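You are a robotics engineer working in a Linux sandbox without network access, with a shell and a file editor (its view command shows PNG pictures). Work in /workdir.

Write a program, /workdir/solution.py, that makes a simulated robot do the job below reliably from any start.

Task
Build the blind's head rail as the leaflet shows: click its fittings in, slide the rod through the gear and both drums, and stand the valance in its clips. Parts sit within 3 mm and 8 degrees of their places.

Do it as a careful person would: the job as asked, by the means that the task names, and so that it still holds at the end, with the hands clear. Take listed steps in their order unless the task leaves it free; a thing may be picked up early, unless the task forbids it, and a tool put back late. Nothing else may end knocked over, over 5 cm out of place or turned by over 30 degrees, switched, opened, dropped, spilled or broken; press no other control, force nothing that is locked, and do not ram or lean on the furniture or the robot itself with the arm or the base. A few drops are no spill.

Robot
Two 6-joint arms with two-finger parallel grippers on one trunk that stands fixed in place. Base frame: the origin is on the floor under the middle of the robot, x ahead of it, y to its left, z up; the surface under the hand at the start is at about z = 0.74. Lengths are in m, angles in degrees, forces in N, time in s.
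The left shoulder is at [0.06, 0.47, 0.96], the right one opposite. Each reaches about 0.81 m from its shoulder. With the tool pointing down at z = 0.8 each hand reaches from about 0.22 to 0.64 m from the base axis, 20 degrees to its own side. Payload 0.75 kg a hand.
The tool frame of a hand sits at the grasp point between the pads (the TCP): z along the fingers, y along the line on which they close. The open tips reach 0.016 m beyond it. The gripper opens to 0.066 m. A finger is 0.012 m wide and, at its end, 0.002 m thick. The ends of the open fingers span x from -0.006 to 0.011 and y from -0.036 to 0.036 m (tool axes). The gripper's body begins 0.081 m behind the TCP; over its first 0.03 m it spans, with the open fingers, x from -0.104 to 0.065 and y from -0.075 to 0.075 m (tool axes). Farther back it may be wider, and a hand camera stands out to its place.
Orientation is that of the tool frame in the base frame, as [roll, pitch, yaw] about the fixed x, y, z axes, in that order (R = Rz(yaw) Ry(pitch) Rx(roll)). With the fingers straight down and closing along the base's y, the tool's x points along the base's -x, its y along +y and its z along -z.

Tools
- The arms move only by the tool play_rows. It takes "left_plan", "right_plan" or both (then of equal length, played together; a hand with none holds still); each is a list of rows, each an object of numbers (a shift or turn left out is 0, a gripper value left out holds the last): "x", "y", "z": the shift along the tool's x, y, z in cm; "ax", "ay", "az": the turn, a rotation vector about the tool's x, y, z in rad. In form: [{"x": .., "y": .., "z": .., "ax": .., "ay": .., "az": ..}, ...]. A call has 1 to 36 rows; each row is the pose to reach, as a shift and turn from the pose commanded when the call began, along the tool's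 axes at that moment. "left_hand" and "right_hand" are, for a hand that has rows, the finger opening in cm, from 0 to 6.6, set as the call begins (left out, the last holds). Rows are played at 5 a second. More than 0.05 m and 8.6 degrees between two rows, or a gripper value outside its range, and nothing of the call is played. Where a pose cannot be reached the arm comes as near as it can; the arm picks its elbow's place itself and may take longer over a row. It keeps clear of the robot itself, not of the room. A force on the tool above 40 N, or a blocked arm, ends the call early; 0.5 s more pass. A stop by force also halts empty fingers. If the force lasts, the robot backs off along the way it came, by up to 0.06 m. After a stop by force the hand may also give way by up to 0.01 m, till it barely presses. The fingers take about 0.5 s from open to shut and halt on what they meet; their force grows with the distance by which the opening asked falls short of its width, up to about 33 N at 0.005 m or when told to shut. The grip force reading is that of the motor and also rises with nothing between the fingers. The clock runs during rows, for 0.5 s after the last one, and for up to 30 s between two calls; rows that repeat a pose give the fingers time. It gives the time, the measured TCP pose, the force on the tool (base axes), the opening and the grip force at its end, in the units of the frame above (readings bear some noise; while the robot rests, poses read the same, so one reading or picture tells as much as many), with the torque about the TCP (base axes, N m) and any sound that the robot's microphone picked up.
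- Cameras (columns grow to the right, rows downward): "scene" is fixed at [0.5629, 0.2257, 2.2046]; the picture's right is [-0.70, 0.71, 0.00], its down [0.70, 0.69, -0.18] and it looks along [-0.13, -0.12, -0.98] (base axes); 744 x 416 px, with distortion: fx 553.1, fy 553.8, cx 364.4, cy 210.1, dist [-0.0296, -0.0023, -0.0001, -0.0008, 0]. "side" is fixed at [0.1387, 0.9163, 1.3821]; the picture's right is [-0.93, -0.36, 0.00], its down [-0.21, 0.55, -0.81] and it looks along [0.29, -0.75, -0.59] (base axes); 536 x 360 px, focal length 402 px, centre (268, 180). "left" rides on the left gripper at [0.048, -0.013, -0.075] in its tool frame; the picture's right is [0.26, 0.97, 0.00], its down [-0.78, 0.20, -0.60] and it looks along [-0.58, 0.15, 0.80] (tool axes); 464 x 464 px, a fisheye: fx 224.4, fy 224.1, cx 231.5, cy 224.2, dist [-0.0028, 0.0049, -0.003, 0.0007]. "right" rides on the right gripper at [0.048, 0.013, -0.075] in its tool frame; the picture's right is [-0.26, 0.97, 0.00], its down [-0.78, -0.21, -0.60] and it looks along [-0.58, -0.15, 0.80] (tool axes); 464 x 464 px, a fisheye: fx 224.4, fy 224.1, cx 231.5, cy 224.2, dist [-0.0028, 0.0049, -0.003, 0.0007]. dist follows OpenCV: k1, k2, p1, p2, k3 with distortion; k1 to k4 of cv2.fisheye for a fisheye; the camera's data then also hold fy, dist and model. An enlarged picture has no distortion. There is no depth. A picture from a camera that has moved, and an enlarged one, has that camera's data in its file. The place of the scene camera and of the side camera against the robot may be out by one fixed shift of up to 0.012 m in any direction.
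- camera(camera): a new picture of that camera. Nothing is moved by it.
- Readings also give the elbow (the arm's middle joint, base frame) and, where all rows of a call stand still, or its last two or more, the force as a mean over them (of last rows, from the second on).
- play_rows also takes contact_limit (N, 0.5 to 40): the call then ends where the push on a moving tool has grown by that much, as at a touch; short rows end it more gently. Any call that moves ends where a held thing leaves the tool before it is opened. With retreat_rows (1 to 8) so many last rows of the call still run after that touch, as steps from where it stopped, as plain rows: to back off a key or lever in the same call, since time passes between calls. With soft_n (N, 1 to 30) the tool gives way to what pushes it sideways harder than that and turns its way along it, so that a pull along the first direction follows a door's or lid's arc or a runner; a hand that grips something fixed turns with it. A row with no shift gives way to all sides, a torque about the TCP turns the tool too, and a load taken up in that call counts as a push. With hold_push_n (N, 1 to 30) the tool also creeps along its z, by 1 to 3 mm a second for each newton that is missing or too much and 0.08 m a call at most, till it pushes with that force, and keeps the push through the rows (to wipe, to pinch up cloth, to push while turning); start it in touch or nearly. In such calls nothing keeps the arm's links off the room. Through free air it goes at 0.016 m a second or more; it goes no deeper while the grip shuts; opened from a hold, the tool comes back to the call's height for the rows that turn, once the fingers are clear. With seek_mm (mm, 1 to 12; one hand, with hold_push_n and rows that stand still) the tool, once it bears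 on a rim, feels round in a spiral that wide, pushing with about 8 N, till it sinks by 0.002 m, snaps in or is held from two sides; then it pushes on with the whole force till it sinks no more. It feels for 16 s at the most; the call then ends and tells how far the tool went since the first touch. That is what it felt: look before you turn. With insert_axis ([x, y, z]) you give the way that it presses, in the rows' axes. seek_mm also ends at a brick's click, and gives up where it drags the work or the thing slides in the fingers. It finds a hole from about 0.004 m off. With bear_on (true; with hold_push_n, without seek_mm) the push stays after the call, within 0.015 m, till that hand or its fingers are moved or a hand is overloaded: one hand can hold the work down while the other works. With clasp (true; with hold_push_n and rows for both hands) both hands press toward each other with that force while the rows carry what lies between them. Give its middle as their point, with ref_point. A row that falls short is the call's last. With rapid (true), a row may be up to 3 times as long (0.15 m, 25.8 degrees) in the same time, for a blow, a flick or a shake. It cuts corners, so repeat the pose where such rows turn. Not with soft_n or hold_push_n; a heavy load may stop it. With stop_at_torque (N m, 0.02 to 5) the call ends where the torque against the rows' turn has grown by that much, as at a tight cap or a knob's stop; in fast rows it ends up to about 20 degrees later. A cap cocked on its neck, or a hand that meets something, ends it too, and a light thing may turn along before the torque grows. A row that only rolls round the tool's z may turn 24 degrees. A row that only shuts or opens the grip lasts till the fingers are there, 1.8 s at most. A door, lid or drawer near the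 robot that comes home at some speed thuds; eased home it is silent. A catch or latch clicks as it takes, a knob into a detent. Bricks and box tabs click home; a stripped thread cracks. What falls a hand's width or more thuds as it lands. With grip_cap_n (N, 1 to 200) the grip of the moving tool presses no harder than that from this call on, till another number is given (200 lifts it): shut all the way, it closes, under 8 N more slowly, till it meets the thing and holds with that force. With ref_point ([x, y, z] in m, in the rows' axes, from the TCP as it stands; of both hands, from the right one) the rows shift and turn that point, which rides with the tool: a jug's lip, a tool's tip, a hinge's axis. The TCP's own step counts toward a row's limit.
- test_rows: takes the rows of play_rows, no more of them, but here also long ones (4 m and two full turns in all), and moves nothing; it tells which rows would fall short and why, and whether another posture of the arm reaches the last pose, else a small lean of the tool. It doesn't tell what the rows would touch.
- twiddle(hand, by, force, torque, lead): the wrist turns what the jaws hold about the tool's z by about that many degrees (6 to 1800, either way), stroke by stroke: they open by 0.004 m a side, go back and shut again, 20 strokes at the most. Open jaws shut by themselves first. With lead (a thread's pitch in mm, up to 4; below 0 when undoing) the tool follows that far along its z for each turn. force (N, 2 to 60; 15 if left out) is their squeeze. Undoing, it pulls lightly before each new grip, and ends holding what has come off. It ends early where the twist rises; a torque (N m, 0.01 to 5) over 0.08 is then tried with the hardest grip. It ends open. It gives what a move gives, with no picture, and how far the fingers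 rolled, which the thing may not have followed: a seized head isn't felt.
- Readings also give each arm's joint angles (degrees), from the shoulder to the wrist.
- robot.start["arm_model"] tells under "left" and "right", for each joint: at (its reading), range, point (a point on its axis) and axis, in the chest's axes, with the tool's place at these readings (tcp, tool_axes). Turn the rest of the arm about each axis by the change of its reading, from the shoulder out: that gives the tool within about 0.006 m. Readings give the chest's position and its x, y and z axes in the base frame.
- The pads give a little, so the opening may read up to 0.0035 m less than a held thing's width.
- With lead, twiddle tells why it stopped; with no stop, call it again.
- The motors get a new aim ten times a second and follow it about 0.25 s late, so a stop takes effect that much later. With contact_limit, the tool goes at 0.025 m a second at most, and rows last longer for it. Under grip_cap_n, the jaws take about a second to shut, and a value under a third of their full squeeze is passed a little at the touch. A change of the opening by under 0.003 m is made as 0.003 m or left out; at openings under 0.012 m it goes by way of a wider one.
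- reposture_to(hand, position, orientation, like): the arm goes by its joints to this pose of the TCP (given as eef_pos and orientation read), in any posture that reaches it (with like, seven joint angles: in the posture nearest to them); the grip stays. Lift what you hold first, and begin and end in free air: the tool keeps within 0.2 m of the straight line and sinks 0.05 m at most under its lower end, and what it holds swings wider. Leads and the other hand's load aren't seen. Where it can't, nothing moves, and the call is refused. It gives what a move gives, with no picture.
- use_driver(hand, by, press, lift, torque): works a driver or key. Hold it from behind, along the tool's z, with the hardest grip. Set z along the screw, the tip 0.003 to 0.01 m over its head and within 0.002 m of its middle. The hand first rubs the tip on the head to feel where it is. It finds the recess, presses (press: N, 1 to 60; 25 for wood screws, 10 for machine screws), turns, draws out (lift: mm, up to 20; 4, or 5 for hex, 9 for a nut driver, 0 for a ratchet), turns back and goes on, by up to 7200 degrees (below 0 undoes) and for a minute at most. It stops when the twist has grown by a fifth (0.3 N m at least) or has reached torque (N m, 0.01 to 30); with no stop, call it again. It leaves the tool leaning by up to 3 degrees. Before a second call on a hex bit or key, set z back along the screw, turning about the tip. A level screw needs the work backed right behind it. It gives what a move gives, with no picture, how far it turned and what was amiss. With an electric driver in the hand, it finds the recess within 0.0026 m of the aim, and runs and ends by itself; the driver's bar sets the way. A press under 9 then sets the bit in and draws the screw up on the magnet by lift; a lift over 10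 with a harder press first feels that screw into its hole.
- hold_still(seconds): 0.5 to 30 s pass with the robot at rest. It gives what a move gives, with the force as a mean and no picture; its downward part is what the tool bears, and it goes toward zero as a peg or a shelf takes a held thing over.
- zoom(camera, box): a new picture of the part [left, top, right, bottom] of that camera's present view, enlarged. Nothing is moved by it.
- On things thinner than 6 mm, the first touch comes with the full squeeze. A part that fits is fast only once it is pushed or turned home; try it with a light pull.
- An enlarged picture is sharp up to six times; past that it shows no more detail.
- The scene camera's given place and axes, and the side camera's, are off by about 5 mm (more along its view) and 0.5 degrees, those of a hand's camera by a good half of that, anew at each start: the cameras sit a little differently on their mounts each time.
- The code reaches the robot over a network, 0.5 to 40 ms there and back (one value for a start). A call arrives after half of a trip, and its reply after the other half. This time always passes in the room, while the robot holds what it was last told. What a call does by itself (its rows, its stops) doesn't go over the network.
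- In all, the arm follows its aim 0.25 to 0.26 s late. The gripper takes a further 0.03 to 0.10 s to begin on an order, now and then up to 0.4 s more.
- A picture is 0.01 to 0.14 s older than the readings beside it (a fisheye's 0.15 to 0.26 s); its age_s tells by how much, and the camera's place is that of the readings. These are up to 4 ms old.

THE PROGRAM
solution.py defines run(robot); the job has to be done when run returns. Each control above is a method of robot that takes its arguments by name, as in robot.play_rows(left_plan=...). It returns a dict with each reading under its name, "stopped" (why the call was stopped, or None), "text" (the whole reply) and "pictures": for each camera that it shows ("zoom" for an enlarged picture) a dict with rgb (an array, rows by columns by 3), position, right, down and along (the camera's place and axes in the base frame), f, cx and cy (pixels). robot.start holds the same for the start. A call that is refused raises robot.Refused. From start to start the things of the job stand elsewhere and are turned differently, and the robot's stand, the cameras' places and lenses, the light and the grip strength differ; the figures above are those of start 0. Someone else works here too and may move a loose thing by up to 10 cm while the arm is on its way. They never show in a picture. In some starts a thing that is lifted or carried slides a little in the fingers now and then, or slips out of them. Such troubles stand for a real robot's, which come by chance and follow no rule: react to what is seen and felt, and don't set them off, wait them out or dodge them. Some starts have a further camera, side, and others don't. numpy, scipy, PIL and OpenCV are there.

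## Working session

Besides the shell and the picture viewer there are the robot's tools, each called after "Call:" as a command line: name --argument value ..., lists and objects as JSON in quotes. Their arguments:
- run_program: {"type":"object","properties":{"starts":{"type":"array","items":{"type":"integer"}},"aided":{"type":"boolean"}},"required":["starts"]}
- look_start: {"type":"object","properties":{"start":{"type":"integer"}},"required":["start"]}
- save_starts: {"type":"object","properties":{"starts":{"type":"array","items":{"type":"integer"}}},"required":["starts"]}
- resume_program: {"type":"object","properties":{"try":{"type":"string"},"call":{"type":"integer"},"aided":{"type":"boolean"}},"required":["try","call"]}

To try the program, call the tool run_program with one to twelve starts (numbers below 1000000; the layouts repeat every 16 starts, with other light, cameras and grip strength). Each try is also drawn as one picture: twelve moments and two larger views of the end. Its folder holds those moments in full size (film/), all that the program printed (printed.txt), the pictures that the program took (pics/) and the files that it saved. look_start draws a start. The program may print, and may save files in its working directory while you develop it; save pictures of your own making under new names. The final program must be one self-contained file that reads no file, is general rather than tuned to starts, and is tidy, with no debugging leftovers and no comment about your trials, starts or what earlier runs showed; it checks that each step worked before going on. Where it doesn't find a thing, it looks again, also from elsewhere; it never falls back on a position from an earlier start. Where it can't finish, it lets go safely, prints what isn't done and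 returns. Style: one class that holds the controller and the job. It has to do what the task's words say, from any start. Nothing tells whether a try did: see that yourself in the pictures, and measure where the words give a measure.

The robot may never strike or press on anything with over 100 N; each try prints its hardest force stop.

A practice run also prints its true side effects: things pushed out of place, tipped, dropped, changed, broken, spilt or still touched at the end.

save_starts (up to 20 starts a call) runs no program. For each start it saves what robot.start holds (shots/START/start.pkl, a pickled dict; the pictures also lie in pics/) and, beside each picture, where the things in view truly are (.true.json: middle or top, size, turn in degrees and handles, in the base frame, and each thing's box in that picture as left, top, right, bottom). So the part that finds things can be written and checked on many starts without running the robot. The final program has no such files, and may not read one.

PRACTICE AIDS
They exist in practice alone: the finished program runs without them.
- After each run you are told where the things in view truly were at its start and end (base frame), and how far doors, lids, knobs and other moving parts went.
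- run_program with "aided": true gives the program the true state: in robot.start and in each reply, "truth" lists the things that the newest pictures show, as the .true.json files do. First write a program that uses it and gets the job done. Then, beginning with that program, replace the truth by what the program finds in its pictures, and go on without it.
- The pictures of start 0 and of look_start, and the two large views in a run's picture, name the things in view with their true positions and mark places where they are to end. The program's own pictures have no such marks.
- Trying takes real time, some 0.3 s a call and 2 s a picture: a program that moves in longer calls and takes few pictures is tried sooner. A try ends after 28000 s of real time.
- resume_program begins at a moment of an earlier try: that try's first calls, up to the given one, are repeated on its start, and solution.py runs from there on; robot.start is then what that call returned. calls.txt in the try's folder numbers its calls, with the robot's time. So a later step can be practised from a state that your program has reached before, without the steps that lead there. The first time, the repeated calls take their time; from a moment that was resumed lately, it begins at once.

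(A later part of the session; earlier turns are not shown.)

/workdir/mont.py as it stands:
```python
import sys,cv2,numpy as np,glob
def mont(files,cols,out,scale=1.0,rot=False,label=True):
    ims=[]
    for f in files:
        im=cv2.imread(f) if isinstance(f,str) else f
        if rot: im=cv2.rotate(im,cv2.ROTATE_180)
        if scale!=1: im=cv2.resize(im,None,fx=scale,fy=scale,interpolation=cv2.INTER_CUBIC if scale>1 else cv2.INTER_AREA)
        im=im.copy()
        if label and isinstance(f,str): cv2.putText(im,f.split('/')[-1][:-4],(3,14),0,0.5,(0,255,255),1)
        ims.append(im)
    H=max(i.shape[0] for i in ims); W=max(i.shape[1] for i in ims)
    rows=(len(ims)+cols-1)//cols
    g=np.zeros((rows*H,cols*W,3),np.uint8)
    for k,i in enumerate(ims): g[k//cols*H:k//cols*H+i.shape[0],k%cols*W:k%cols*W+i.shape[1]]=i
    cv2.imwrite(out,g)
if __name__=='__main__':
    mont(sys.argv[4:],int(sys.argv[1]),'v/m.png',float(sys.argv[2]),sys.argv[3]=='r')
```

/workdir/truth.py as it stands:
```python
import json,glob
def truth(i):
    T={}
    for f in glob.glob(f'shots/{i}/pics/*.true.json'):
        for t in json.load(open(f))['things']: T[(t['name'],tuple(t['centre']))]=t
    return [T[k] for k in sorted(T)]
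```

View /workdir/v/m.png

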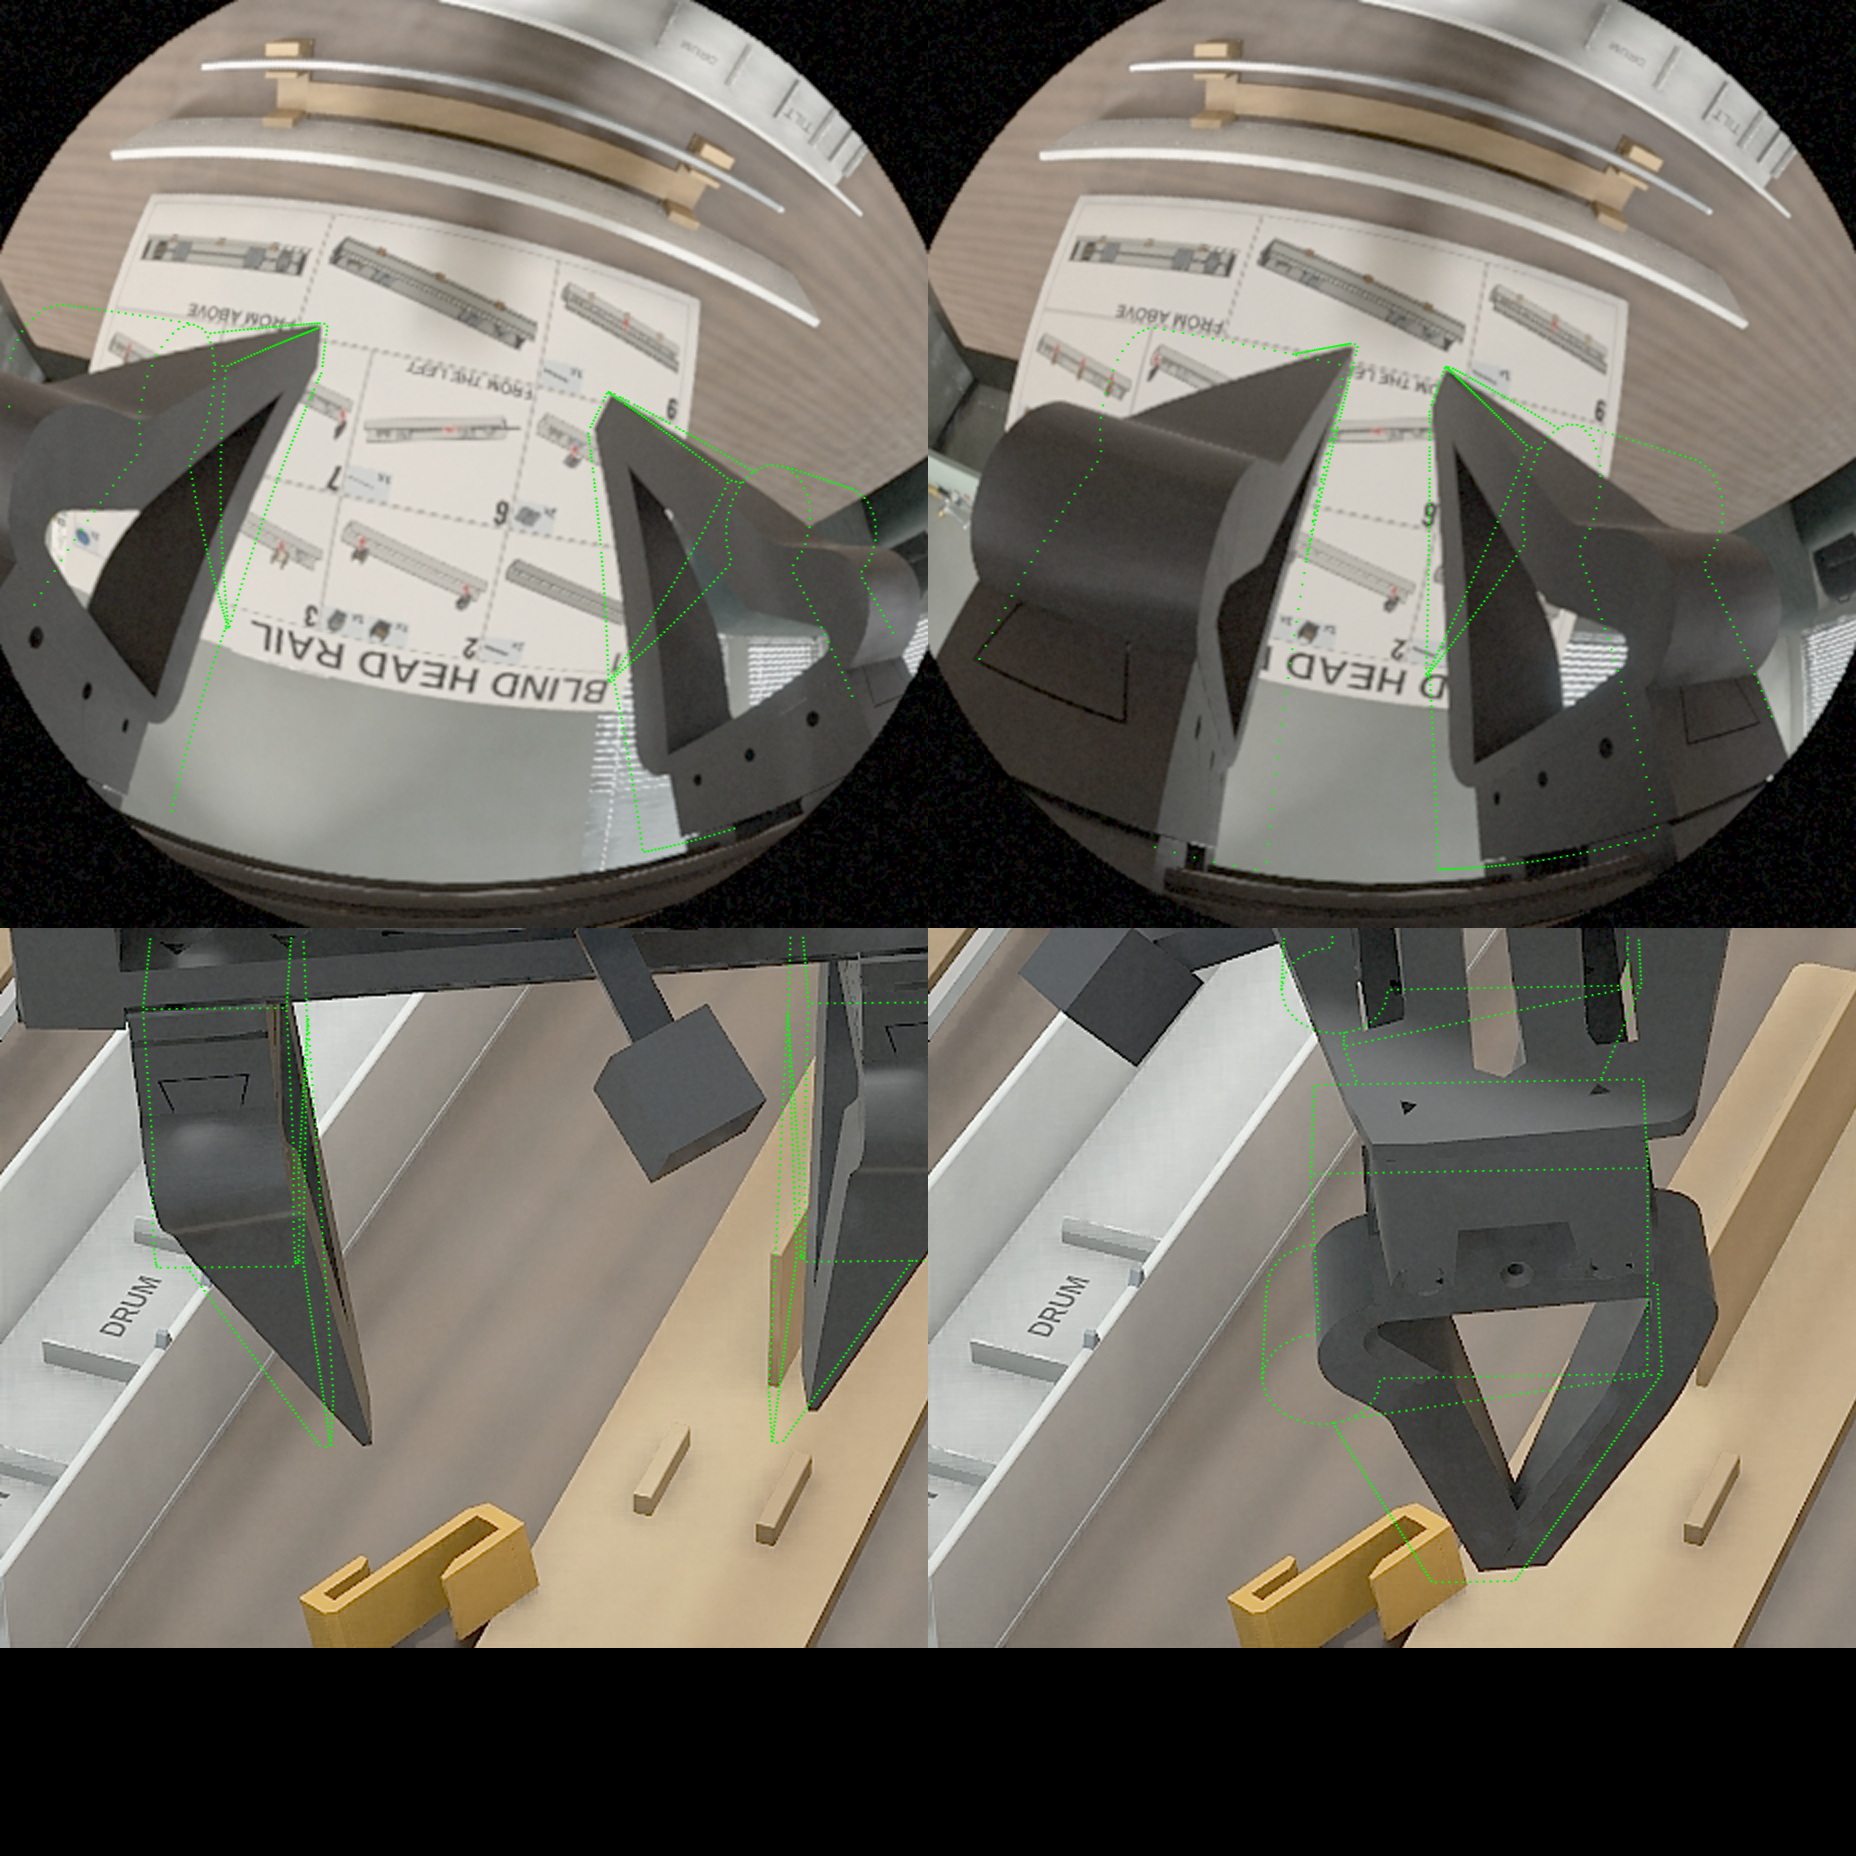

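```bash
cd /workdir && ls -la . src v runs | head -100 && cat src/a_geom.py
```

```text
.:
total 56908
drwxr-xr-x  8 agent agent     4096 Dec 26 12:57 .
drwxr-xr-x 22 root  root      4096 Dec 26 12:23 ..
-rw-r--r--  1 agent agent     1728 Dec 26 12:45 cal.py
-rw-r--r--  1 agent agent     1294 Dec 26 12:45 dev.py
-rw-r--r--  1 agent agent     2273 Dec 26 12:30 lib0.py
-rw-r--r--  1 agent agent     1692 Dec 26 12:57 models.py
-rw-r--r--  1 agent agent      867 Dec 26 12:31 mont.py
drwxr-xr-x  2 agent agent     4096 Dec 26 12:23 pics
-rw-r--r--  1 agent agent 58176138 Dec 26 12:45 railviews.pkl
-rw-r--r--  1 agent agent     1278 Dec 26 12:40 rect.py
drwxr-xr-x 18 agent agent     4096 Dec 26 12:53 runs
drwxr-xr-x 18 agent agent     4096 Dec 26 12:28 shots
-rw-r--r--  1 agent agent     4959 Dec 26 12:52 solution.py
drwxr-xr-x  2 agent agent     4096 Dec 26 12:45 src
drwxr-xr-x  3 agent agent     4096 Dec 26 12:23 start0
-rw-r--r--  1 agent agent      991 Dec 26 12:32 stitch.py
-rw-r--r--  1 agent agent     1871 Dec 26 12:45 t1.py
-rw-r--r--  1 agent agent      447 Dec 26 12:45 t2.py
-rw-r--r--  1 agent agent      405 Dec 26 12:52 t3.py
-rw-r--r--  1 agent agent     2288 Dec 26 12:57 t4.py
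-rw-r--r--  1 agent agent     1111 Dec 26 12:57 t5.py
-rw-r--r--  1 agent agent      215 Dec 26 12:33 truth.py
drwxr-xr-x  2 agent agent     4096 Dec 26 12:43 v

runs:
total 72
drwxr-xr-x 18 agent agent 4096 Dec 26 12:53 .
drwxr-xr-x  8 agent agent 4096 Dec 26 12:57 ..
drwxr-xr-x  4 agent agent 4096 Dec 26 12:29 002_start0
drwxr-xr-x  4 agent agent 4096 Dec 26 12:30 003_start4
drwxr-xr-x  4 agent agent 4096 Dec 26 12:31 004_start4
drwxr-xr-x  4 agent agent 4096 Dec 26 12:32 005_start4
drwxr-xr-x  4 agent agent 4096 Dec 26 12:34 006_start0
drwxr-xr-x  4 agent agent 4096 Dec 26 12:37 007_start0
drwxr-xr-x  4 agent agent 4096 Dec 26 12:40 008_start1
drwxr-xr-x  4 agent agent 4096 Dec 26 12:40 008_start4
drwxr-xr-x  4 agent agent 4096 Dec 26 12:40 008_start9
drwxr-xr-x  4 agent agent 4096 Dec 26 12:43 009_start0
drwxr-xr-x  4 agent agent 4096 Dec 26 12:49 010_start0
drwxr-xr-x  4 agent agent 4096 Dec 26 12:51 010_start1
drwxr-xr-x  4 agent agent 4096 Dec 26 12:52 010_start20
drwxr-xr-x  4 agent agent 4096 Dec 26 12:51 010_start3
drwxr-xr-x  4 agent agent 4096 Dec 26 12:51 010_start9
drwxr-xr-x  4 agent agent 4096 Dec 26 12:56 011_start0

src:
total 32
drwxr-xr-x 2 agent agent  4096 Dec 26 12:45 .
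drwxr-xr-x 8 agent agent  4096 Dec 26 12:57 ..
-rw-r--r-- 1 agent agent  8073 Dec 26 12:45 a_geom.py
-rw-r--r-- 1 agent agent 12473 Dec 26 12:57 b_fit.py

v:
total 21744
drwxr-xr-x 2 agent agent    4096 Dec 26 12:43 .
drwxr-xr-x 8 agent agent    4096 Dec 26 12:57 ..
-rw-r--r-- 1 agent agent 3589386 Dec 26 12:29 all0.png
-rw-r--r-- 1 agent agent 3652536 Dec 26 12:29 all1.png
-rw-r--r-- 1 agent agent 3207883 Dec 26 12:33 leaf.png
-rw-r--r-- 1 agent agent 1182824 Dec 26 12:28 left.png
-rw-r--r-- 1 agent agent 3635345 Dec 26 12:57 m.png
-rw-r--r-- 1 agent agent 1788890 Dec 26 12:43 m2.png
-rw-r--r-- 1 agent agent 1558747 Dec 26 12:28 right.png
-rw-r--r-- 1 agent agent 2238839 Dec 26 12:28 scene.png
-rw-r--r-- 1 agent agent 1386312 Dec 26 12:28 side.png
import math
from types import SimpleNamespace as Record

import cv2
import numpy as np
from scipy.spatial import ConvexHull
from scipy.spatial.transform import Rotation

MM = 0.001
DEG = math.pi / 180
X, Y, Z = np.eye(3)


# ---------------------------------------------------------------- rigid poses

def unit(v):
    return v / (np.linalg.norm(v, axis=-1, keepdims=True) + 1e-12)


def rotation(vector):
    return cv2.Rodrigues(np.asarray(vector, float))[0]


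def rotvec(matrix):
    sine = 0.5 * np.array([matrix[2, 1] - matrix[1, 2], matrix[0, 2] - matrix[2, 0], matrix[1, 0] - matrix[0, 1]])
    size, cosine = math.sqrt(sine @ sine), 0.5 * (matrix[0, 0] + matrix[1, 1] + matrix[2, 2] - 1)
    if cosine < -0.9:
        return Rotation.from_matrix(matrix[:3, :3]).as_rotvec()
    return sine * (math.atan2(size, cosine) / size) if size > 1e-12 else sine


def pose(position=(0, 0, 0), axes=None):
    out = np.eye(4)
    out[:3, 3] = position
    if axes is not None:
        out[:3, :3] = axes
    return out


def shift(x=0.0, y=0.0, z=0.0):
    """A shift given in mm."""
    return pose((x * MM, y * MM, z * MM))


def turn(axis, degrees):
    return pose(axes=rotation(axis * degrees * DEG))


def inverse(frame):
    return pose(-frame[:3, :3].T @ frame[:3, 3], frame[:3, :3].T)


def apply(frame, points):
    return np.asarray(points) @ frame[:3, :3].T + frame[:3, 3]


def nudge(frame, step):
    """The frame shifted by step[:3] and turned about its own origin by step[3:], both in the outer axes."""
    return pose(frame[:3, 3] + step[:3], rotation(step[3:]) @ frame[:3, :3])


def gap(goal, frame):
    """The step that nudges the frame onto the goal."""
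    return np.concatenate([goal[:3, 3] - frame[:3, 3], rotvec(goal[:3, :3] @ frame[:3, :3].T)])


def cross_matrix(v):
    return np.array([[0, -v[2], v[1]], [v[2], 0, -v[0]], [-v[1], v[0], 0]])


# ---------------------------------------------------------------- solids made of convex pieces (corners in mm)

def box(xs, ys, zs):
    return np.array([(x, y, z) for x in xs for y in ys for z in zs], float)


def prism(span, outline):
    """An outline in (y, z), drawn out along x."""
    return np.array([(x, y, z) for x in span for y, z in outline], float)


def barrel(profile, y=0.0, z=0.0, sides=24):
    """A round piece along x, from a list of (x, radius)."""
    angles = np.arange(sides) * 2 * math.pi / sides
    return np.array([(x, y + r * math.sin(a), z + r * math.cos(a)) for x, r in profile for a in angles])


def mirrored(piece, x=1, y=1):
    return piece * np.array([x, y, 1.0])


def piece_depths(body, points):
    """For each point and piece, how far the point lies outside the piece (below zero: inside)."""
    return np.maximum.reduceat(points @ body.planes[:, :3].T + body.planes[:, 3], body.starts, axis=1)


def solid(pieces, fillet=0.0, spacing=1.0):
    """A body with the planes of its pieces and with samples along the edges that a camera can show."""
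    planes, starts, edges, corners = [], [], [], []
    for piece in pieces:
        piece = np.asarray(piece, float) * MM
        hull = ConvexHull(piece)
        starts.append(len(planes))
        for plane in hull.equations:
            if all(plane[:3] @ other[:3] < 1 - 1e-7 for other in planes[starts[-1]:]):
                planes.append(plane)
        for face, others in enumerate(hull.neighbors):
            for k, other in enumerate(others):
                first, second = hull.equations[face, :3], hull.equations[other, :3]
                if other > face and first @ second < 1 - 1e-7:
                    edges.append((np.delete(hull.simplices[face], k) + len(corners), first, second))
        corners.extend(piece)
    corners = np.array(corners)
    rows = []
    for (a, b), first, second in edges:
        count = max(1, int(np.linalg.norm(corners[b] - corners[a]) / (spacing * MM)))
        rows += [(a, b, (k + 0.5) / count, *first, *second) for k in range(count)]
    rows = np.array(rows)
    body = Record(planes=np.array(planes), starts=np.array(starts), corners=corners, spacing=spacing * MM)
    ends, part = rows[:, :2].astype(int), rows[:, 2:3]
    points = corners[ends[:, 0]] * (1 - part) + corners[ends[:, 1]] * part
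    along, first, second = unit(corners[ends[:, 1]] - corners[ends[:, 0]]), rows[:, 3:6], rows[:, 6:9]
    across = np.cross(along, first)
    filled = sum(piece_depths(body, points + 0.1 * MM * (math.cos(a) * first + math.sin(a) * across)).min(1) < 0
                 for a in (np.arange(16) + 0.5) * math.pi / 8)
    sharp = (first * second).sum(1) < 0.9
    keep = np.where(sharp, (filled != 8) & (filled < 15), filled <= 8)
    body.points, body.along, body.first, body.second = points[keep], along[keep], first[keep], second[keep]
    body.ends, body.part = ends[keep], part[keep]
    body.sharp, body.hollow = sharp[keep], filled[keep] > 8
    body.fillet = np.where(body.sharp & ~body.hollow, fillet * MM, 0.0)[:, None]
    body.rank = (np.arange(keep.sum()) * 0.6180339887) % 1
    body.low, body.high = corners.min(0), corners.max(0)
    body.centre, body.radius = (body.low + body.high) / 2, np.linalg.norm(body.high - body.low) / 2
    return body


def blocked(body, eye, points):
    """Which sight lines from the eye to the points (both in the body's frame) pass through the body."""
    out = np.zeros(len(points), bool)
    rays = points - eye
    with np.errstate(divide='ignore', invalid='ignore'):
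        a, b = (body.low - eye) / rays, (body.high - eye) / rays
        near = np.maximum(np.minimum(a, b).max(1), 0) < np.minimum(np.maximum(a, b).min(1), 1)
        if near.any():
            slope = rays[near].astype(np.float32) @ body.planes[:, :3].T.astype(np.float32) + np.float32(1e-12)
            cut = -(body.planes[:, :3] @ eye + body.planes[:, 3]).astype(np.float32) / slope
            enter = np.maximum.reduceat(np.where(slope < 0, cut, 0), body.starts, axis=1)
            leave = np.minimum.reduceat(np.where(slope > 0, cut, 1), body.starts, axis=1)
            out[near] = (np.maximum(enter, 0) < np.minimum(leave, 1)).any(1)
    return out


# ---------------------------------------------------------------- cameras

def camera_pose(picture):
    axes = np.array([picture['right'], picture['down'], picture['along']], float).T
    u, _, vt = np.linalg.svd(axes)
    return pose(picture['position'], u @ vt)


def project(picture, points):
    """Pixels of points that are given in the camera's frame."""
    x, y, z = points[..., 0], points[..., 1], points[..., 2]
    model, k = picture.get('model'), picture.get('dist')
    if model == 'fisheye':
        r = np.hypot(x, y) + 1e-12
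        angle = np.arctan2(r, z)
        a2 = angle * angle
        scale = angle * (1 + a2 * (k[0] + a2 * (k[1] + a2 * (k[2] + a2 * k[3])))) / r
        x, y = x * scale, y * scale
    else:
        z = np.maximum(z, 1e-4)
        x, y = x / z, y / z
        if k is not None:
            r2 = np.minimum(x * x + y * y, 2.0)
            gain = 1 + r2 * (k[0] + r2 * (k[1] + r2 * k[4]))
            x, y = (x * gain + 2 * k[2] * x * y + k[3] * (r2 + 2 * x * x),
                    y * gain + k[2] * (r2 + 2 * y * y) + 2 * k[3] * x * y)
    return np.stack([picture['f'] * x + picture['cx'] - 0.5,
                     picture.get('fy', picture['f']) * y + picture['cy'] - 0.5], -1)


def in_picture(picture, points, pixels, margin=4):
    height, width = picture['rgb'].shape[:2]
    inside = ((pixels[..., 0] > margin) & (pixels[..., 0] < width - 1 - margin) & (pixels[..., 1] > margin)
              & (pixels[..., 1] < height - 1 - margin) & (points[..., 2] > 0.01))
    if picture.get('model') == 'fisheye':
        inside &= np.hypot(pixels[..., 0] - picture['cx'], pixels[..., 1] - picture['cy']) < 1.04 * picture['f']
    return inside


def sample(image, pixels):
    pixels = np.asarray(pixels, np.float32)
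    flat = pixels.reshape(-1, 1, 2) if pixels.ndim == 2 else pixels
    out = cv2.remap(image, flat[..., 0], flat[..., 1], cv2.INTER_LINEAR, borderMode=cv2.BORDER_REPLICATE)
    return out[:, 0] if pixels.ndim == 2 else out
```

```bash
cd /workdir && cat src/b_fit.py && cat dev.py cal.py models.py
```

```text
# ---------------------------------------------------------------- fitting the edges of solids to a picture

def prepare(picture):
    """Adds the smoothed picture and its colour gradients, scaled so that 1 is a faint edge."""
    if 'slopes' not in picture:
        raw = np.asarray(picture['rgb'], np.float32)
        smooth = cv2.GaussianBlur(raw, (0, 0), 0.8)
        slopes = [cv2.Sobel(smooth, cv2.CV_32F, 1 - k, k, scale=0.125) for k in (0, 1)]
        size = np.sqrt((slopes[0] ** 2 + slopes[1] ** 2).mean(2))
        noise = float(np.percentile(size[::3, ::3], 35))
        picture.update(smooth=smooth, slopes=slopes,
                       faint=0.4 + 2.0 * noise + 0.012 * cv2.blur(smooth.mean(2), (5, 5)))
    return picture


def edge_samples(picture, items, index, step=3.0, most=500):
    """The visible edge samples of one of the items, a list of (body, its pose in the camera's frame)."""
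    body, frame = items[index][:2]
    eye = inverse(frame)[:3, 3]
    sight = eye - body.points
    first, second = (sight * body.first).sum(1), (sight * body.second).sum(1)
    distance = np.linalg.norm(sight, axis=1)
    outline = first * second < 0
    density = body.spacing * picture['f'] / distance / step
    chosen = np.flatnonzero((outline | (body.sharp & (first > 0))) & (body.rank < density))
    seen = apply(frame, body.points[chosen])
    chosen = chosen[in_picture(picture, seen, project(picture, seen))]
    if len(chosen) > 2 * most:
        chosen = chosen[body.rank[chosen] < np.minimum(density[chosen], 1) * 2 * most / len(chosen)]
    sight, n1, n2 = unit(sight[chosen]), body.first[chosen], body.second[chosen]
    outward = unit(np.cross(body.along[chosen], sight))
    outward *= np.sign((outward * (n1 + n2)).sum(1, keepdims=True) + 1e-12)
    probes = apply(frame, body.points[chosen] + 0.3 * MM * sight + 0.05 * MM * unit(n1 + n2))
    clear = np.ones(len(chosen), bool)
    for other, place, *_ in items:
        back = inverse(place)
        clear[clear] = ~blocked(other, back[:3, 3], apply(back, probes[clear]))
    clear &= np.linalg.norm(np.cross(body.along[chosen], sight), axis=1) > 0.3
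    bulge = np.where(outline[chosen, None], outward, unit(n1 + n2))
    core = (n1 + n2) / np.maximum(1 + (n1 * n2).sum(1, keepdims=True), 0.5)
    points = body.points[chosen] + body.fillet[chosen] * (bulge - core)
    weight = np.where(body.hollow[chosen], 0.4, np.where(outline[chosen], 1.0, 0.6))
    chosen = chosen[clear]
    return Record(index=chosen, points=points[clear], along=body.along[chosen], outward=outward[clear],
                  weight=weight[clear], outline=outline[chosen] & ~body.hollow[chosen])


def edge_geometry(picture, frame, edges):
    """Pixels, outward normals in the picture, and how a nudge of the pose moves each sample along its normal."""
    points = apply(frame, edges.points)
    pixels = project(picture, points)
    rates = np.stack([project(picture, points + 1e-6 * axis) - pixels for axis in (X, Y, Z)], -1) * 1e6
    tangent = unit(np.einsum('nij,nj->ni', rates, edges.along @ frame[:3, :3].T))
    normal = np.stack([-tangent[:, 1], tangent[:, 0]], -1)
    pull = np.einsum('ni,nij->nj', normal, rates)
    sign = np.sign((pull * (edges.outward @ frame[:3, :3].T)).sum(1, keepdims=True) + 1e-12)
    pull *= sign
    return pixels, normal * sign, np.hstack([pull, np.cross(points - frame[:3, 3], pull)])


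def edge_profiles(picture, pixels, normal, reach):
    """How clearly the picture shows an edge of each sample's direction, pixel by pixel along its normal."""
    offsets = np.arange(-reach, reach + 1, dtype=np.float32)
    spots = pixels[:, None] + offsets[None, :, None] * normal[:, None]
    gx, gy = (sample(slope, spots) for slope in picture['slopes'])
    nx, ny = normal[:, None, :1].astype(np.float32), normal[:, None, 1:].astype(np.float32)
    across = np.sqrt(((gx * nx + gy * ny) ** 2).mean(2))
    along = np.sqrt(((gy * nx - gx * ny) ** 2).mean(2))
    strength = np.maximum(across - 1.2 * along, 0) / sample(picture['faint'], spots)
    left, middle, right = across[:, :-2], across[:, 1:-1], across[:, 2:]
    peak = (middle >= left) & (middle > right)
    fine = 0.5 * (left - right) / np.minimum(left - 2 * middle + right, -1e-6)
    quality = strength[:, 1:-1] ** 2 / (1.5 + strength[:, 1:-1] ** 2) * (0.7 + 0.3 * np.tanh(strength[:, 1:-1] / 6))
    return offsets[1:-1] + np.clip(fine, -0.5, 0.5), np.where(peak, quality, 0)


def match_edges(picture, items, frames, samples, reach):
    """For all samples: the candidate edges, and the rates by which the items' nudges move the samples."""
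    rows, offsets, qualities = [], [], []
    for k, (frame, edges) in enumerate(zip(frames, samples)):
        if len(edges.points):
            pixels, normal, rates = edge_geometry(picture, frame, edges)
            offset, quality = edge_profiles(picture, pixels, normal, reach)
            row = np.zeros((len(rates), 6 * len(frames)))
            row[:, 6 * k:6 * k + 6] = rates
            rows.append(row)
            offsets.append(offset)
            qualities.append(quality)
    return np.vstack(rows), np.vstack(offsets), np.vstack(qualities)


def best_match(offsets, qualities, moved, width):
    miss = offsets - moved[:, None]
    support = qualities * np.exp(-0.5 * (miss / width) ** 2)
    best = support.argmax(1)[:, None]
    return np.take_along_axis(miss, best, 1)[:, 0], np.take_along_axis(support, best, 1)[:, 0]


def fit_edges(picture, items, count, spread, search=True, trust=0.05):
    """Fits the first `count` items to the picture; the others only hide things.

    `spread` maps independent unit errors to the items' nudges. The result holds the fitted poses, the
    information that the picture gives on their nudges, and for each item the share of its edges that were found.
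    """
    prepare(picture)
    start = [item[1] for item in items[:count]]

    def placed(errors):
        steps = (spread @ errors).reshape(-1, 6)
        return [nudge(frame, step) for frame, step in zip(start, steps)]

    def visible(frames, step, most):
        scene = [(item[0], frame) for item, frame in zip(items, frames)] + list(items[count:])
        return [edge_samples(picture, scene, k, step, most) for k in range(count)]

    def descend(errors, rates, offsets, qualities, weight, widths):
        change = np.zeros(len(errors))
        for width in widths:
            miss, support = best_match(offsets, qualities, rates @ change, width)
            pull = weight * support / (support + 0.25) * trust * 4 / width ** 2
            change += np.linalg.solve(rates.T @ (rates * pull[:, None]) + np.eye(len(errors)),
                                      rates.T @ (pull * miss) - errors - change)
        miss, support = best_match(offsets, qualities, rates @ change, widths[-1])
        merit = (weight * support).sum() * trust * 4 - 0.5 * (errors + change) @ (errors + change)
        return errors + change, merit

    guesses = [np.zeros(spread.shape[1])]
    samples = visible(start, 5.0, 160)
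    if sum(len(edges.points) for edges in samples) < 8:
        return None
    if search:
        guesses += coarse_guesses(picture, start, samples, spread)
    outcomes = []
    for errors in guesses:
        frames = placed(errors)
        if errors.any():
            samples = visible(frames, 5.0, 160)
        if sum(len(edges.points) for edges in samples) >= 8:
            weight = np.concatenate([edges.weight for edges in samples])
            for reach, widths in ((9, (3.0, 2.5, 2.0)), (5, (1.6, 1.2, 1.0))):
                rates, offsets, qualities = match_edges(picture, items, placed(errors), samples, reach)
                errors, merit = descend(errors, rates @ spread, offsets, qualities, weight, widths)
            outcomes.append((merit, errors))
    errors = max(outcomes, key=lambda outcome: outcome[0])[1]
    samples = visible(placed(errors), 2.5, 450)
    weight = np.concatenate([edges.weight for edges in samples])
    if len(weight) < 8:
        return None
    for widths in ((1.2, 1.0, 0.8), (0.8, 0.7, 0.7)):
        rates, offsets, qualities = match_edges(picture, items, placed(errors), samples, 4)
        before = errors
        errors, _ = descend(errors, rates @ spread, offsets, qualities, weight, widths)
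    miss, support = best_match(offsets, qualities, rates @ spread @ (errors - before), 0.8)
    pull = weight * support / (support + 0.25) * trust * 4 / 0.7 ** 2
    owner = np.concatenate([np.full(len(edges.points), k) for k, edges in enumerate(samples)])
    amount = np.bincount(owner, weight, count)
    return Record(frames=placed(errors), errors=errors, information=rates.T @ (rates * pull[:, None]),
                  gradient=rates.T @ (pull * miss), amount=amount, samples=samples, miss=miss, support=support,
                  found=np.bincount(owner, weight * support, count) / np.maximum(amount, 1e-9))


def direction_maps(picture, window, cell):
    """For eight directions: how clearly each cell of the window shows an edge that runs that way."""
    gx, gy = (slope[window] for slope in picture['slopes'])
    xx, yy, xy = (a[..., 0] * b[..., 0] + a[..., 1] * b[..., 1] + a[..., 2] * b[..., 2]
                  for a, b in ((gx, gx), (gy, gy), (gx, gy)))
    size = np.hypot(xx - yy, 2 * xy) + np.float32(1e-6)
    strength = size / (3 * picture['faint'][window] ** 2)
    quality = strength / (3 + strength) * (0.6 + 0.4 * strength / (40 + strength))
    cosine, sine = (xx - yy) / size, 2 * xy / size
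    maps = []
    for k in range(8):
        match = np.maximum(cosine * np.float32(math.cos(k * math.pi / 4)) + sine * np.float32(math.sin(k * math.pi / 4)), 0)
        maps.append(cv2.dilate(quality * match * match, np.ones((cell, cell), np.uint8), anchor=(0, 0))[::cell, ::cell])
    return np.stack(maps, -1)


def coarse_guesses(picture, frames, samples, spread, keep=3):
    """Errors within the spread under which the samples fall near edges of their own direction."""
    pixels, normals, rates = [], [], []
    for k, (frame, edges) in enumerate(zip(frames, samples)):
        if len(edges.points):
            here, normal, _ = edge_geometry(picture, frame, edges)
            steps = [project(picture, apply(nudge(frame, 1e-5 * step), edges.points)) - here for step in np.eye(6)]
            pixels.append(here)
            normals.append(normal)
            rates.append(np.stack(steps, -1) * 1e5 @ spread[6 * k:6 * k + 6])
    pixels, normals, rates = np.vstack(pixels), np.vstack(normals), np.vstack(rates)
    weight = np.concatenate([edges.weight for edges in samples]).astype(np.float32)
    _, sizes, axes = np.linalg.svd(rates.reshape(-1, rates.shape[2]) / math.sqrt(len(rates)), full_matrices=False)
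    axes, sizes = axes[sizes > 0.3], sizes[sizes > 0.3]
    if not len(sizes) or sizes[0] < 0.8:
        return []
    rates = (rates @ axes.T).astype(np.float32)
    reach = min(3.5 * sizes[0] + 6, 120)
    left, top = np.maximum(pixels.min(0) - reach, 0).astype(int)
    right, bottom = (pixels.max(0) + reach).astype(int)
    cell = 2 if sizes[0] > 4 else 1
    maps = direction_maps(picture, (slice(top, bottom), slice(left, right)), cell)
    direction = np.rint(np.arctan2(normals[:, 1], normals[:, 0]) * 8 / math.pi).astype(int)[:, None] % 8
    base = ((pixels - (left, top) + 0.5) / cell).astype(np.float32)
    random = np.random.default_rng(0)
    crowd = random.normal(size=(1500, len(sizes))) * 1.25
    for width in np.geomspace(max(sizes[0] / 3.5, 1.8), 1.3, 4):
        span = 2 * int(0.7 * width / cell + 0.5) + 1
        field = cv2.GaussianBlur(cv2.dilate(maps, np.ones((span, span), np.uint8)), (0, 0), 0.6 * width / cell)
        field -= 0.5 * cv2.blur(field, (4 * span + 5, 4 * span + 5))
        u, v = (np.clip(base[:, k:k + 1] + rates[:, k] @ (crowd.T / cell).astype(np.float32), 0,
                        field.shape[1 - k] - 1).astype(np.int32) for k in (0, 1))
        merit = weight @ field[v, u, direction] / weight.sum() - 0.002 * (crowd ** 2).sum(1)
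        order, leaders = np.argsort(-merit)[:300], []
        while len(order) and len(leaders) < 10:
            leaders.append(crowd[order[0]])
            order = order[np.linalg.norm((crowd[order] - leaders[-1]) * sizes, axis=1) > 1.5 * width]
        scatter = np.minimum(0.8 * width / sizes, 0.8)
        crowd = np.vstack([leaders] + [leader + random.normal(size=(90, len(sizes))) * scatter for leader in leaders])
    return [leader @ axes for leader in leaders[:keep]]
import os
os.environ.setdefault('OMP_NUM_THREADS','1'); os.environ.setdefault('OPENBLAS_NUM_THREADS','1')
import glob,json,pickle,sys,time
for _f in sorted(glob.glob('/workdir/src/[a-y]_*.py')): exec(compile(open(_f).read(),_f,'exec'))
from mont import mont
from truth import truth
np.set_printoptions(precision=2,suppress=True,linewidth=200)
def load(f):
    p=json.load(open(f[:-4]+'.json')); p={k:(np.array(v) if isinstance(v,list) else v) for k,v in p.items()}; p['rgb']=cv2.imread(f)[...,::-1].copy(); p['file']=f; return p
def overlay(pic,items,count=None,scale=2,gamma=0.75,crop=None,fit=None):
    im=(255*(pic['rgb'][...,::-1]/255.)**gamma).astype(np.uint8); im=cv2.resize(im,None,fx=scale,fy=scale,interpolation=cv2.INTER_CUBIC)
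    cols=[(0,255,0),(0,0,255),(255,0,255),(0,255,255),(255,255,0)]; allp=[]
    for k in range(count or len(items)):
        e=edge_samples(pic,items,k,2.5,1500)
        px=(project(pic,apply(items[k][1],e.points))+0.5)*scale-0.5; allp.append(px)
        for u,v in px: cv2.circle(im,(int(u*16),int(v*16)),8,cols[k%5],-1,cv2.LINE_AA,4)
    if crop and len(allp[0]):
        c=(allp[0].min(0)+allp[0].max(0))/2; im=cv2.getRectSubPix(im,(crop,crop),(float(round(c[0])),float(round(c[1]))))
    return im
def spread6(t,r): return np.diag([t*MM]*3+[r*DEG]*3)
from dev import *
def calibrate(build,par,views,free=None,fillet=0.0,rounds=4,spacing=1.0,sig=1.5,occl=None,verbose=True,widths=None):
    """views: list of [pic, T_cam_obj]; refines par (dict, mm) and the poses."""
    free=free or list(par)
    p0=dict(par)
    for it in range(rounds):
        body=solid(build(**par),fillet,spacing); c0=np.vstack(build(**par))*MM
        dC=[(np.vstack(build(**{**par,k:par[k]+0.01}))*MM-c0)/0.01 for k in free]
        H=np.eye(len(free))/sig**2; g=np.array([p0[k]-par[k] for k in free])/sig**2; sc=[]
        wd=widths[it] if widths else (4.0,2.5,1.5,1.0,1.0,1.0,1.0,1.0)[it]
        for v in views:
            pic,T=v[:2]; items=[(body,T)]+(v[2] if len(v)>2 else [])
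            f=fit_edges(pic,items,1,spread6(1.5,1.5),search=False)
            if f is None: continue
            v[1]=T=f.frames[0]; e=f.samples[0]; sc.append(f.found[0])
            px,nr,rates=edge_geometry(pic,T,e)
            off,q=edge_profiles(pic,px,nr,int(3*wd)+2); miss,sup=best_match(off,q,np.zeros(len(px)),wd)
            w=e.weight*sup/(sup+0.25)*0.4/wd**2
            en=body.ends[e.index]; pt=body.part[e.index]
            Jp=np.stack([(((d[en[:,0]]*(1-pt)+d[en[:,1]]*pt)@T[:3,:3].T)*rates[:,:3]).sum(1) for d in dC],1)
            A=rates.T@(rates*w[:,None])+np.linalg.inv(spread6(3,3)**2); Bm=rates.T@(Jp*w[:,None]); Ai=np.linalg.inv(A)
            H+=Jp.T@(Jp*w[:,None])-Bm.T@Ai@Bm; g+=Jp.T@(w*miss)-Bm.T@Ai@(rates.T@(w*miss))
        d=np.linalg.solve(H,g)
        for k,x in zip(free,d): par[k]+=x
    sd=np.sqrt(np.diag(np.linalg.inv(H)))
    if verbose: print(' '.join(f'{k}={par[k]:.2f}±{s:.2f}' for k,s in zip(free,sd)),'\n  found',np.array(sc))
    return solid(build(**par),fillet,spacing)
from cal import *
import inspect
def defaults(f): return {k:float(v.default) for k,v in inspect.signature(f).parameters.items()}
def gear(bx=13,by=25,bz=8,sx=11,sy0=10.5,sy1=23,sz=28.5,R=13,cz=20.5,cx=13):
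    P=[box((-bx,bx),(-by,by),(0,bz)),barrel([(-cx,R),(cx,R)],0,cz)]
    for s in (1,-1):
        P.append(box((-sx,sx),(s*sy0,s*sy1),(bz,sz)))
    return P
def lock(bx=16,by=25,bz=8,p0=12,p1=16,py=20.5,H=32,ry=8,rz=24,rr=5):
    P=[box((-bx,bx),(-by,by),(0,bz))]
    for s in (1,-1): P+=[box((s*p0,s*p1),(-py,py),(bz,H)),barrel([(-p0,rr),(p0,rr)],s*ry,rz,16)]
    return P
def cradle(bx=20,by=25,bz=3,x0=15,x1=20,y0=7.5,y1=21,H=35,cy=11,cz=27,sz=11):
    P=[box((-bx,bx),(-by,by),(0,bz))]
    for s in (1,-1):
        P.append(box((s*x0,s*x1),(-y0,y0),(bz,sz)))
        for t in (1,-1): P.append(mirrored(prism((x0,x1),[(y0,bz),(y1,bz),(y1,H),(cy,H),(y0,cz)]),s,t))
    return P
def drum(L=20,r=6.5,b=13,R=12.5,c=1.5,cr=11):
    return [barrel([(-L,r),(L,r)]),barrel([(-b,cr),(c-b,R),(b-c,R),(b,cr)])]
def cover(px=21,py=22,z0=8,z1=10.5,hx=5,hy=15,H=20,t0=15,t1=20,ty=9,tb=7):
    P=[box((-px,px),(-py,py),(z0,z1)),box((-hx,hx),(-hy,hy),(z1,H))]
    for s in (1,-1): P.append(prism((s*t0,s*t1),[(-ty,z0),(ty,z0),(-tb,0),(tb,0)]))
    return P
def plate(t=5.5,w=25.5,H=37):
    return [box((-t,t),(-w,w),(0,H))]
def clip(w=8,sp=3,H=42,tb=38,a0=3.4,a1=6.4,az=26,ac=1.3,ah=2.5,c=1.6,bb=4,b0=10.3,b1=13.3,bz=22,bc=2,bh=5):
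    x=(-w,w)
    return [prism(x,[(-sp,0),(0,bb),(0,H),(c-sp,H),(-sp,H-c)]),box(x,(0,a1),(tb,H)),
            prism(x,[(a0,tb),(a1,tb),(a1,az),(a0+ac,az),(a0,az+ah)]),box(x,(-b1,-sp),(0,bb)),
            prism(x,[(-b1,bb),(-b0,bb),(-b0,bz-bh),(-b0-bc,bz),(-b1,bz)])]
```

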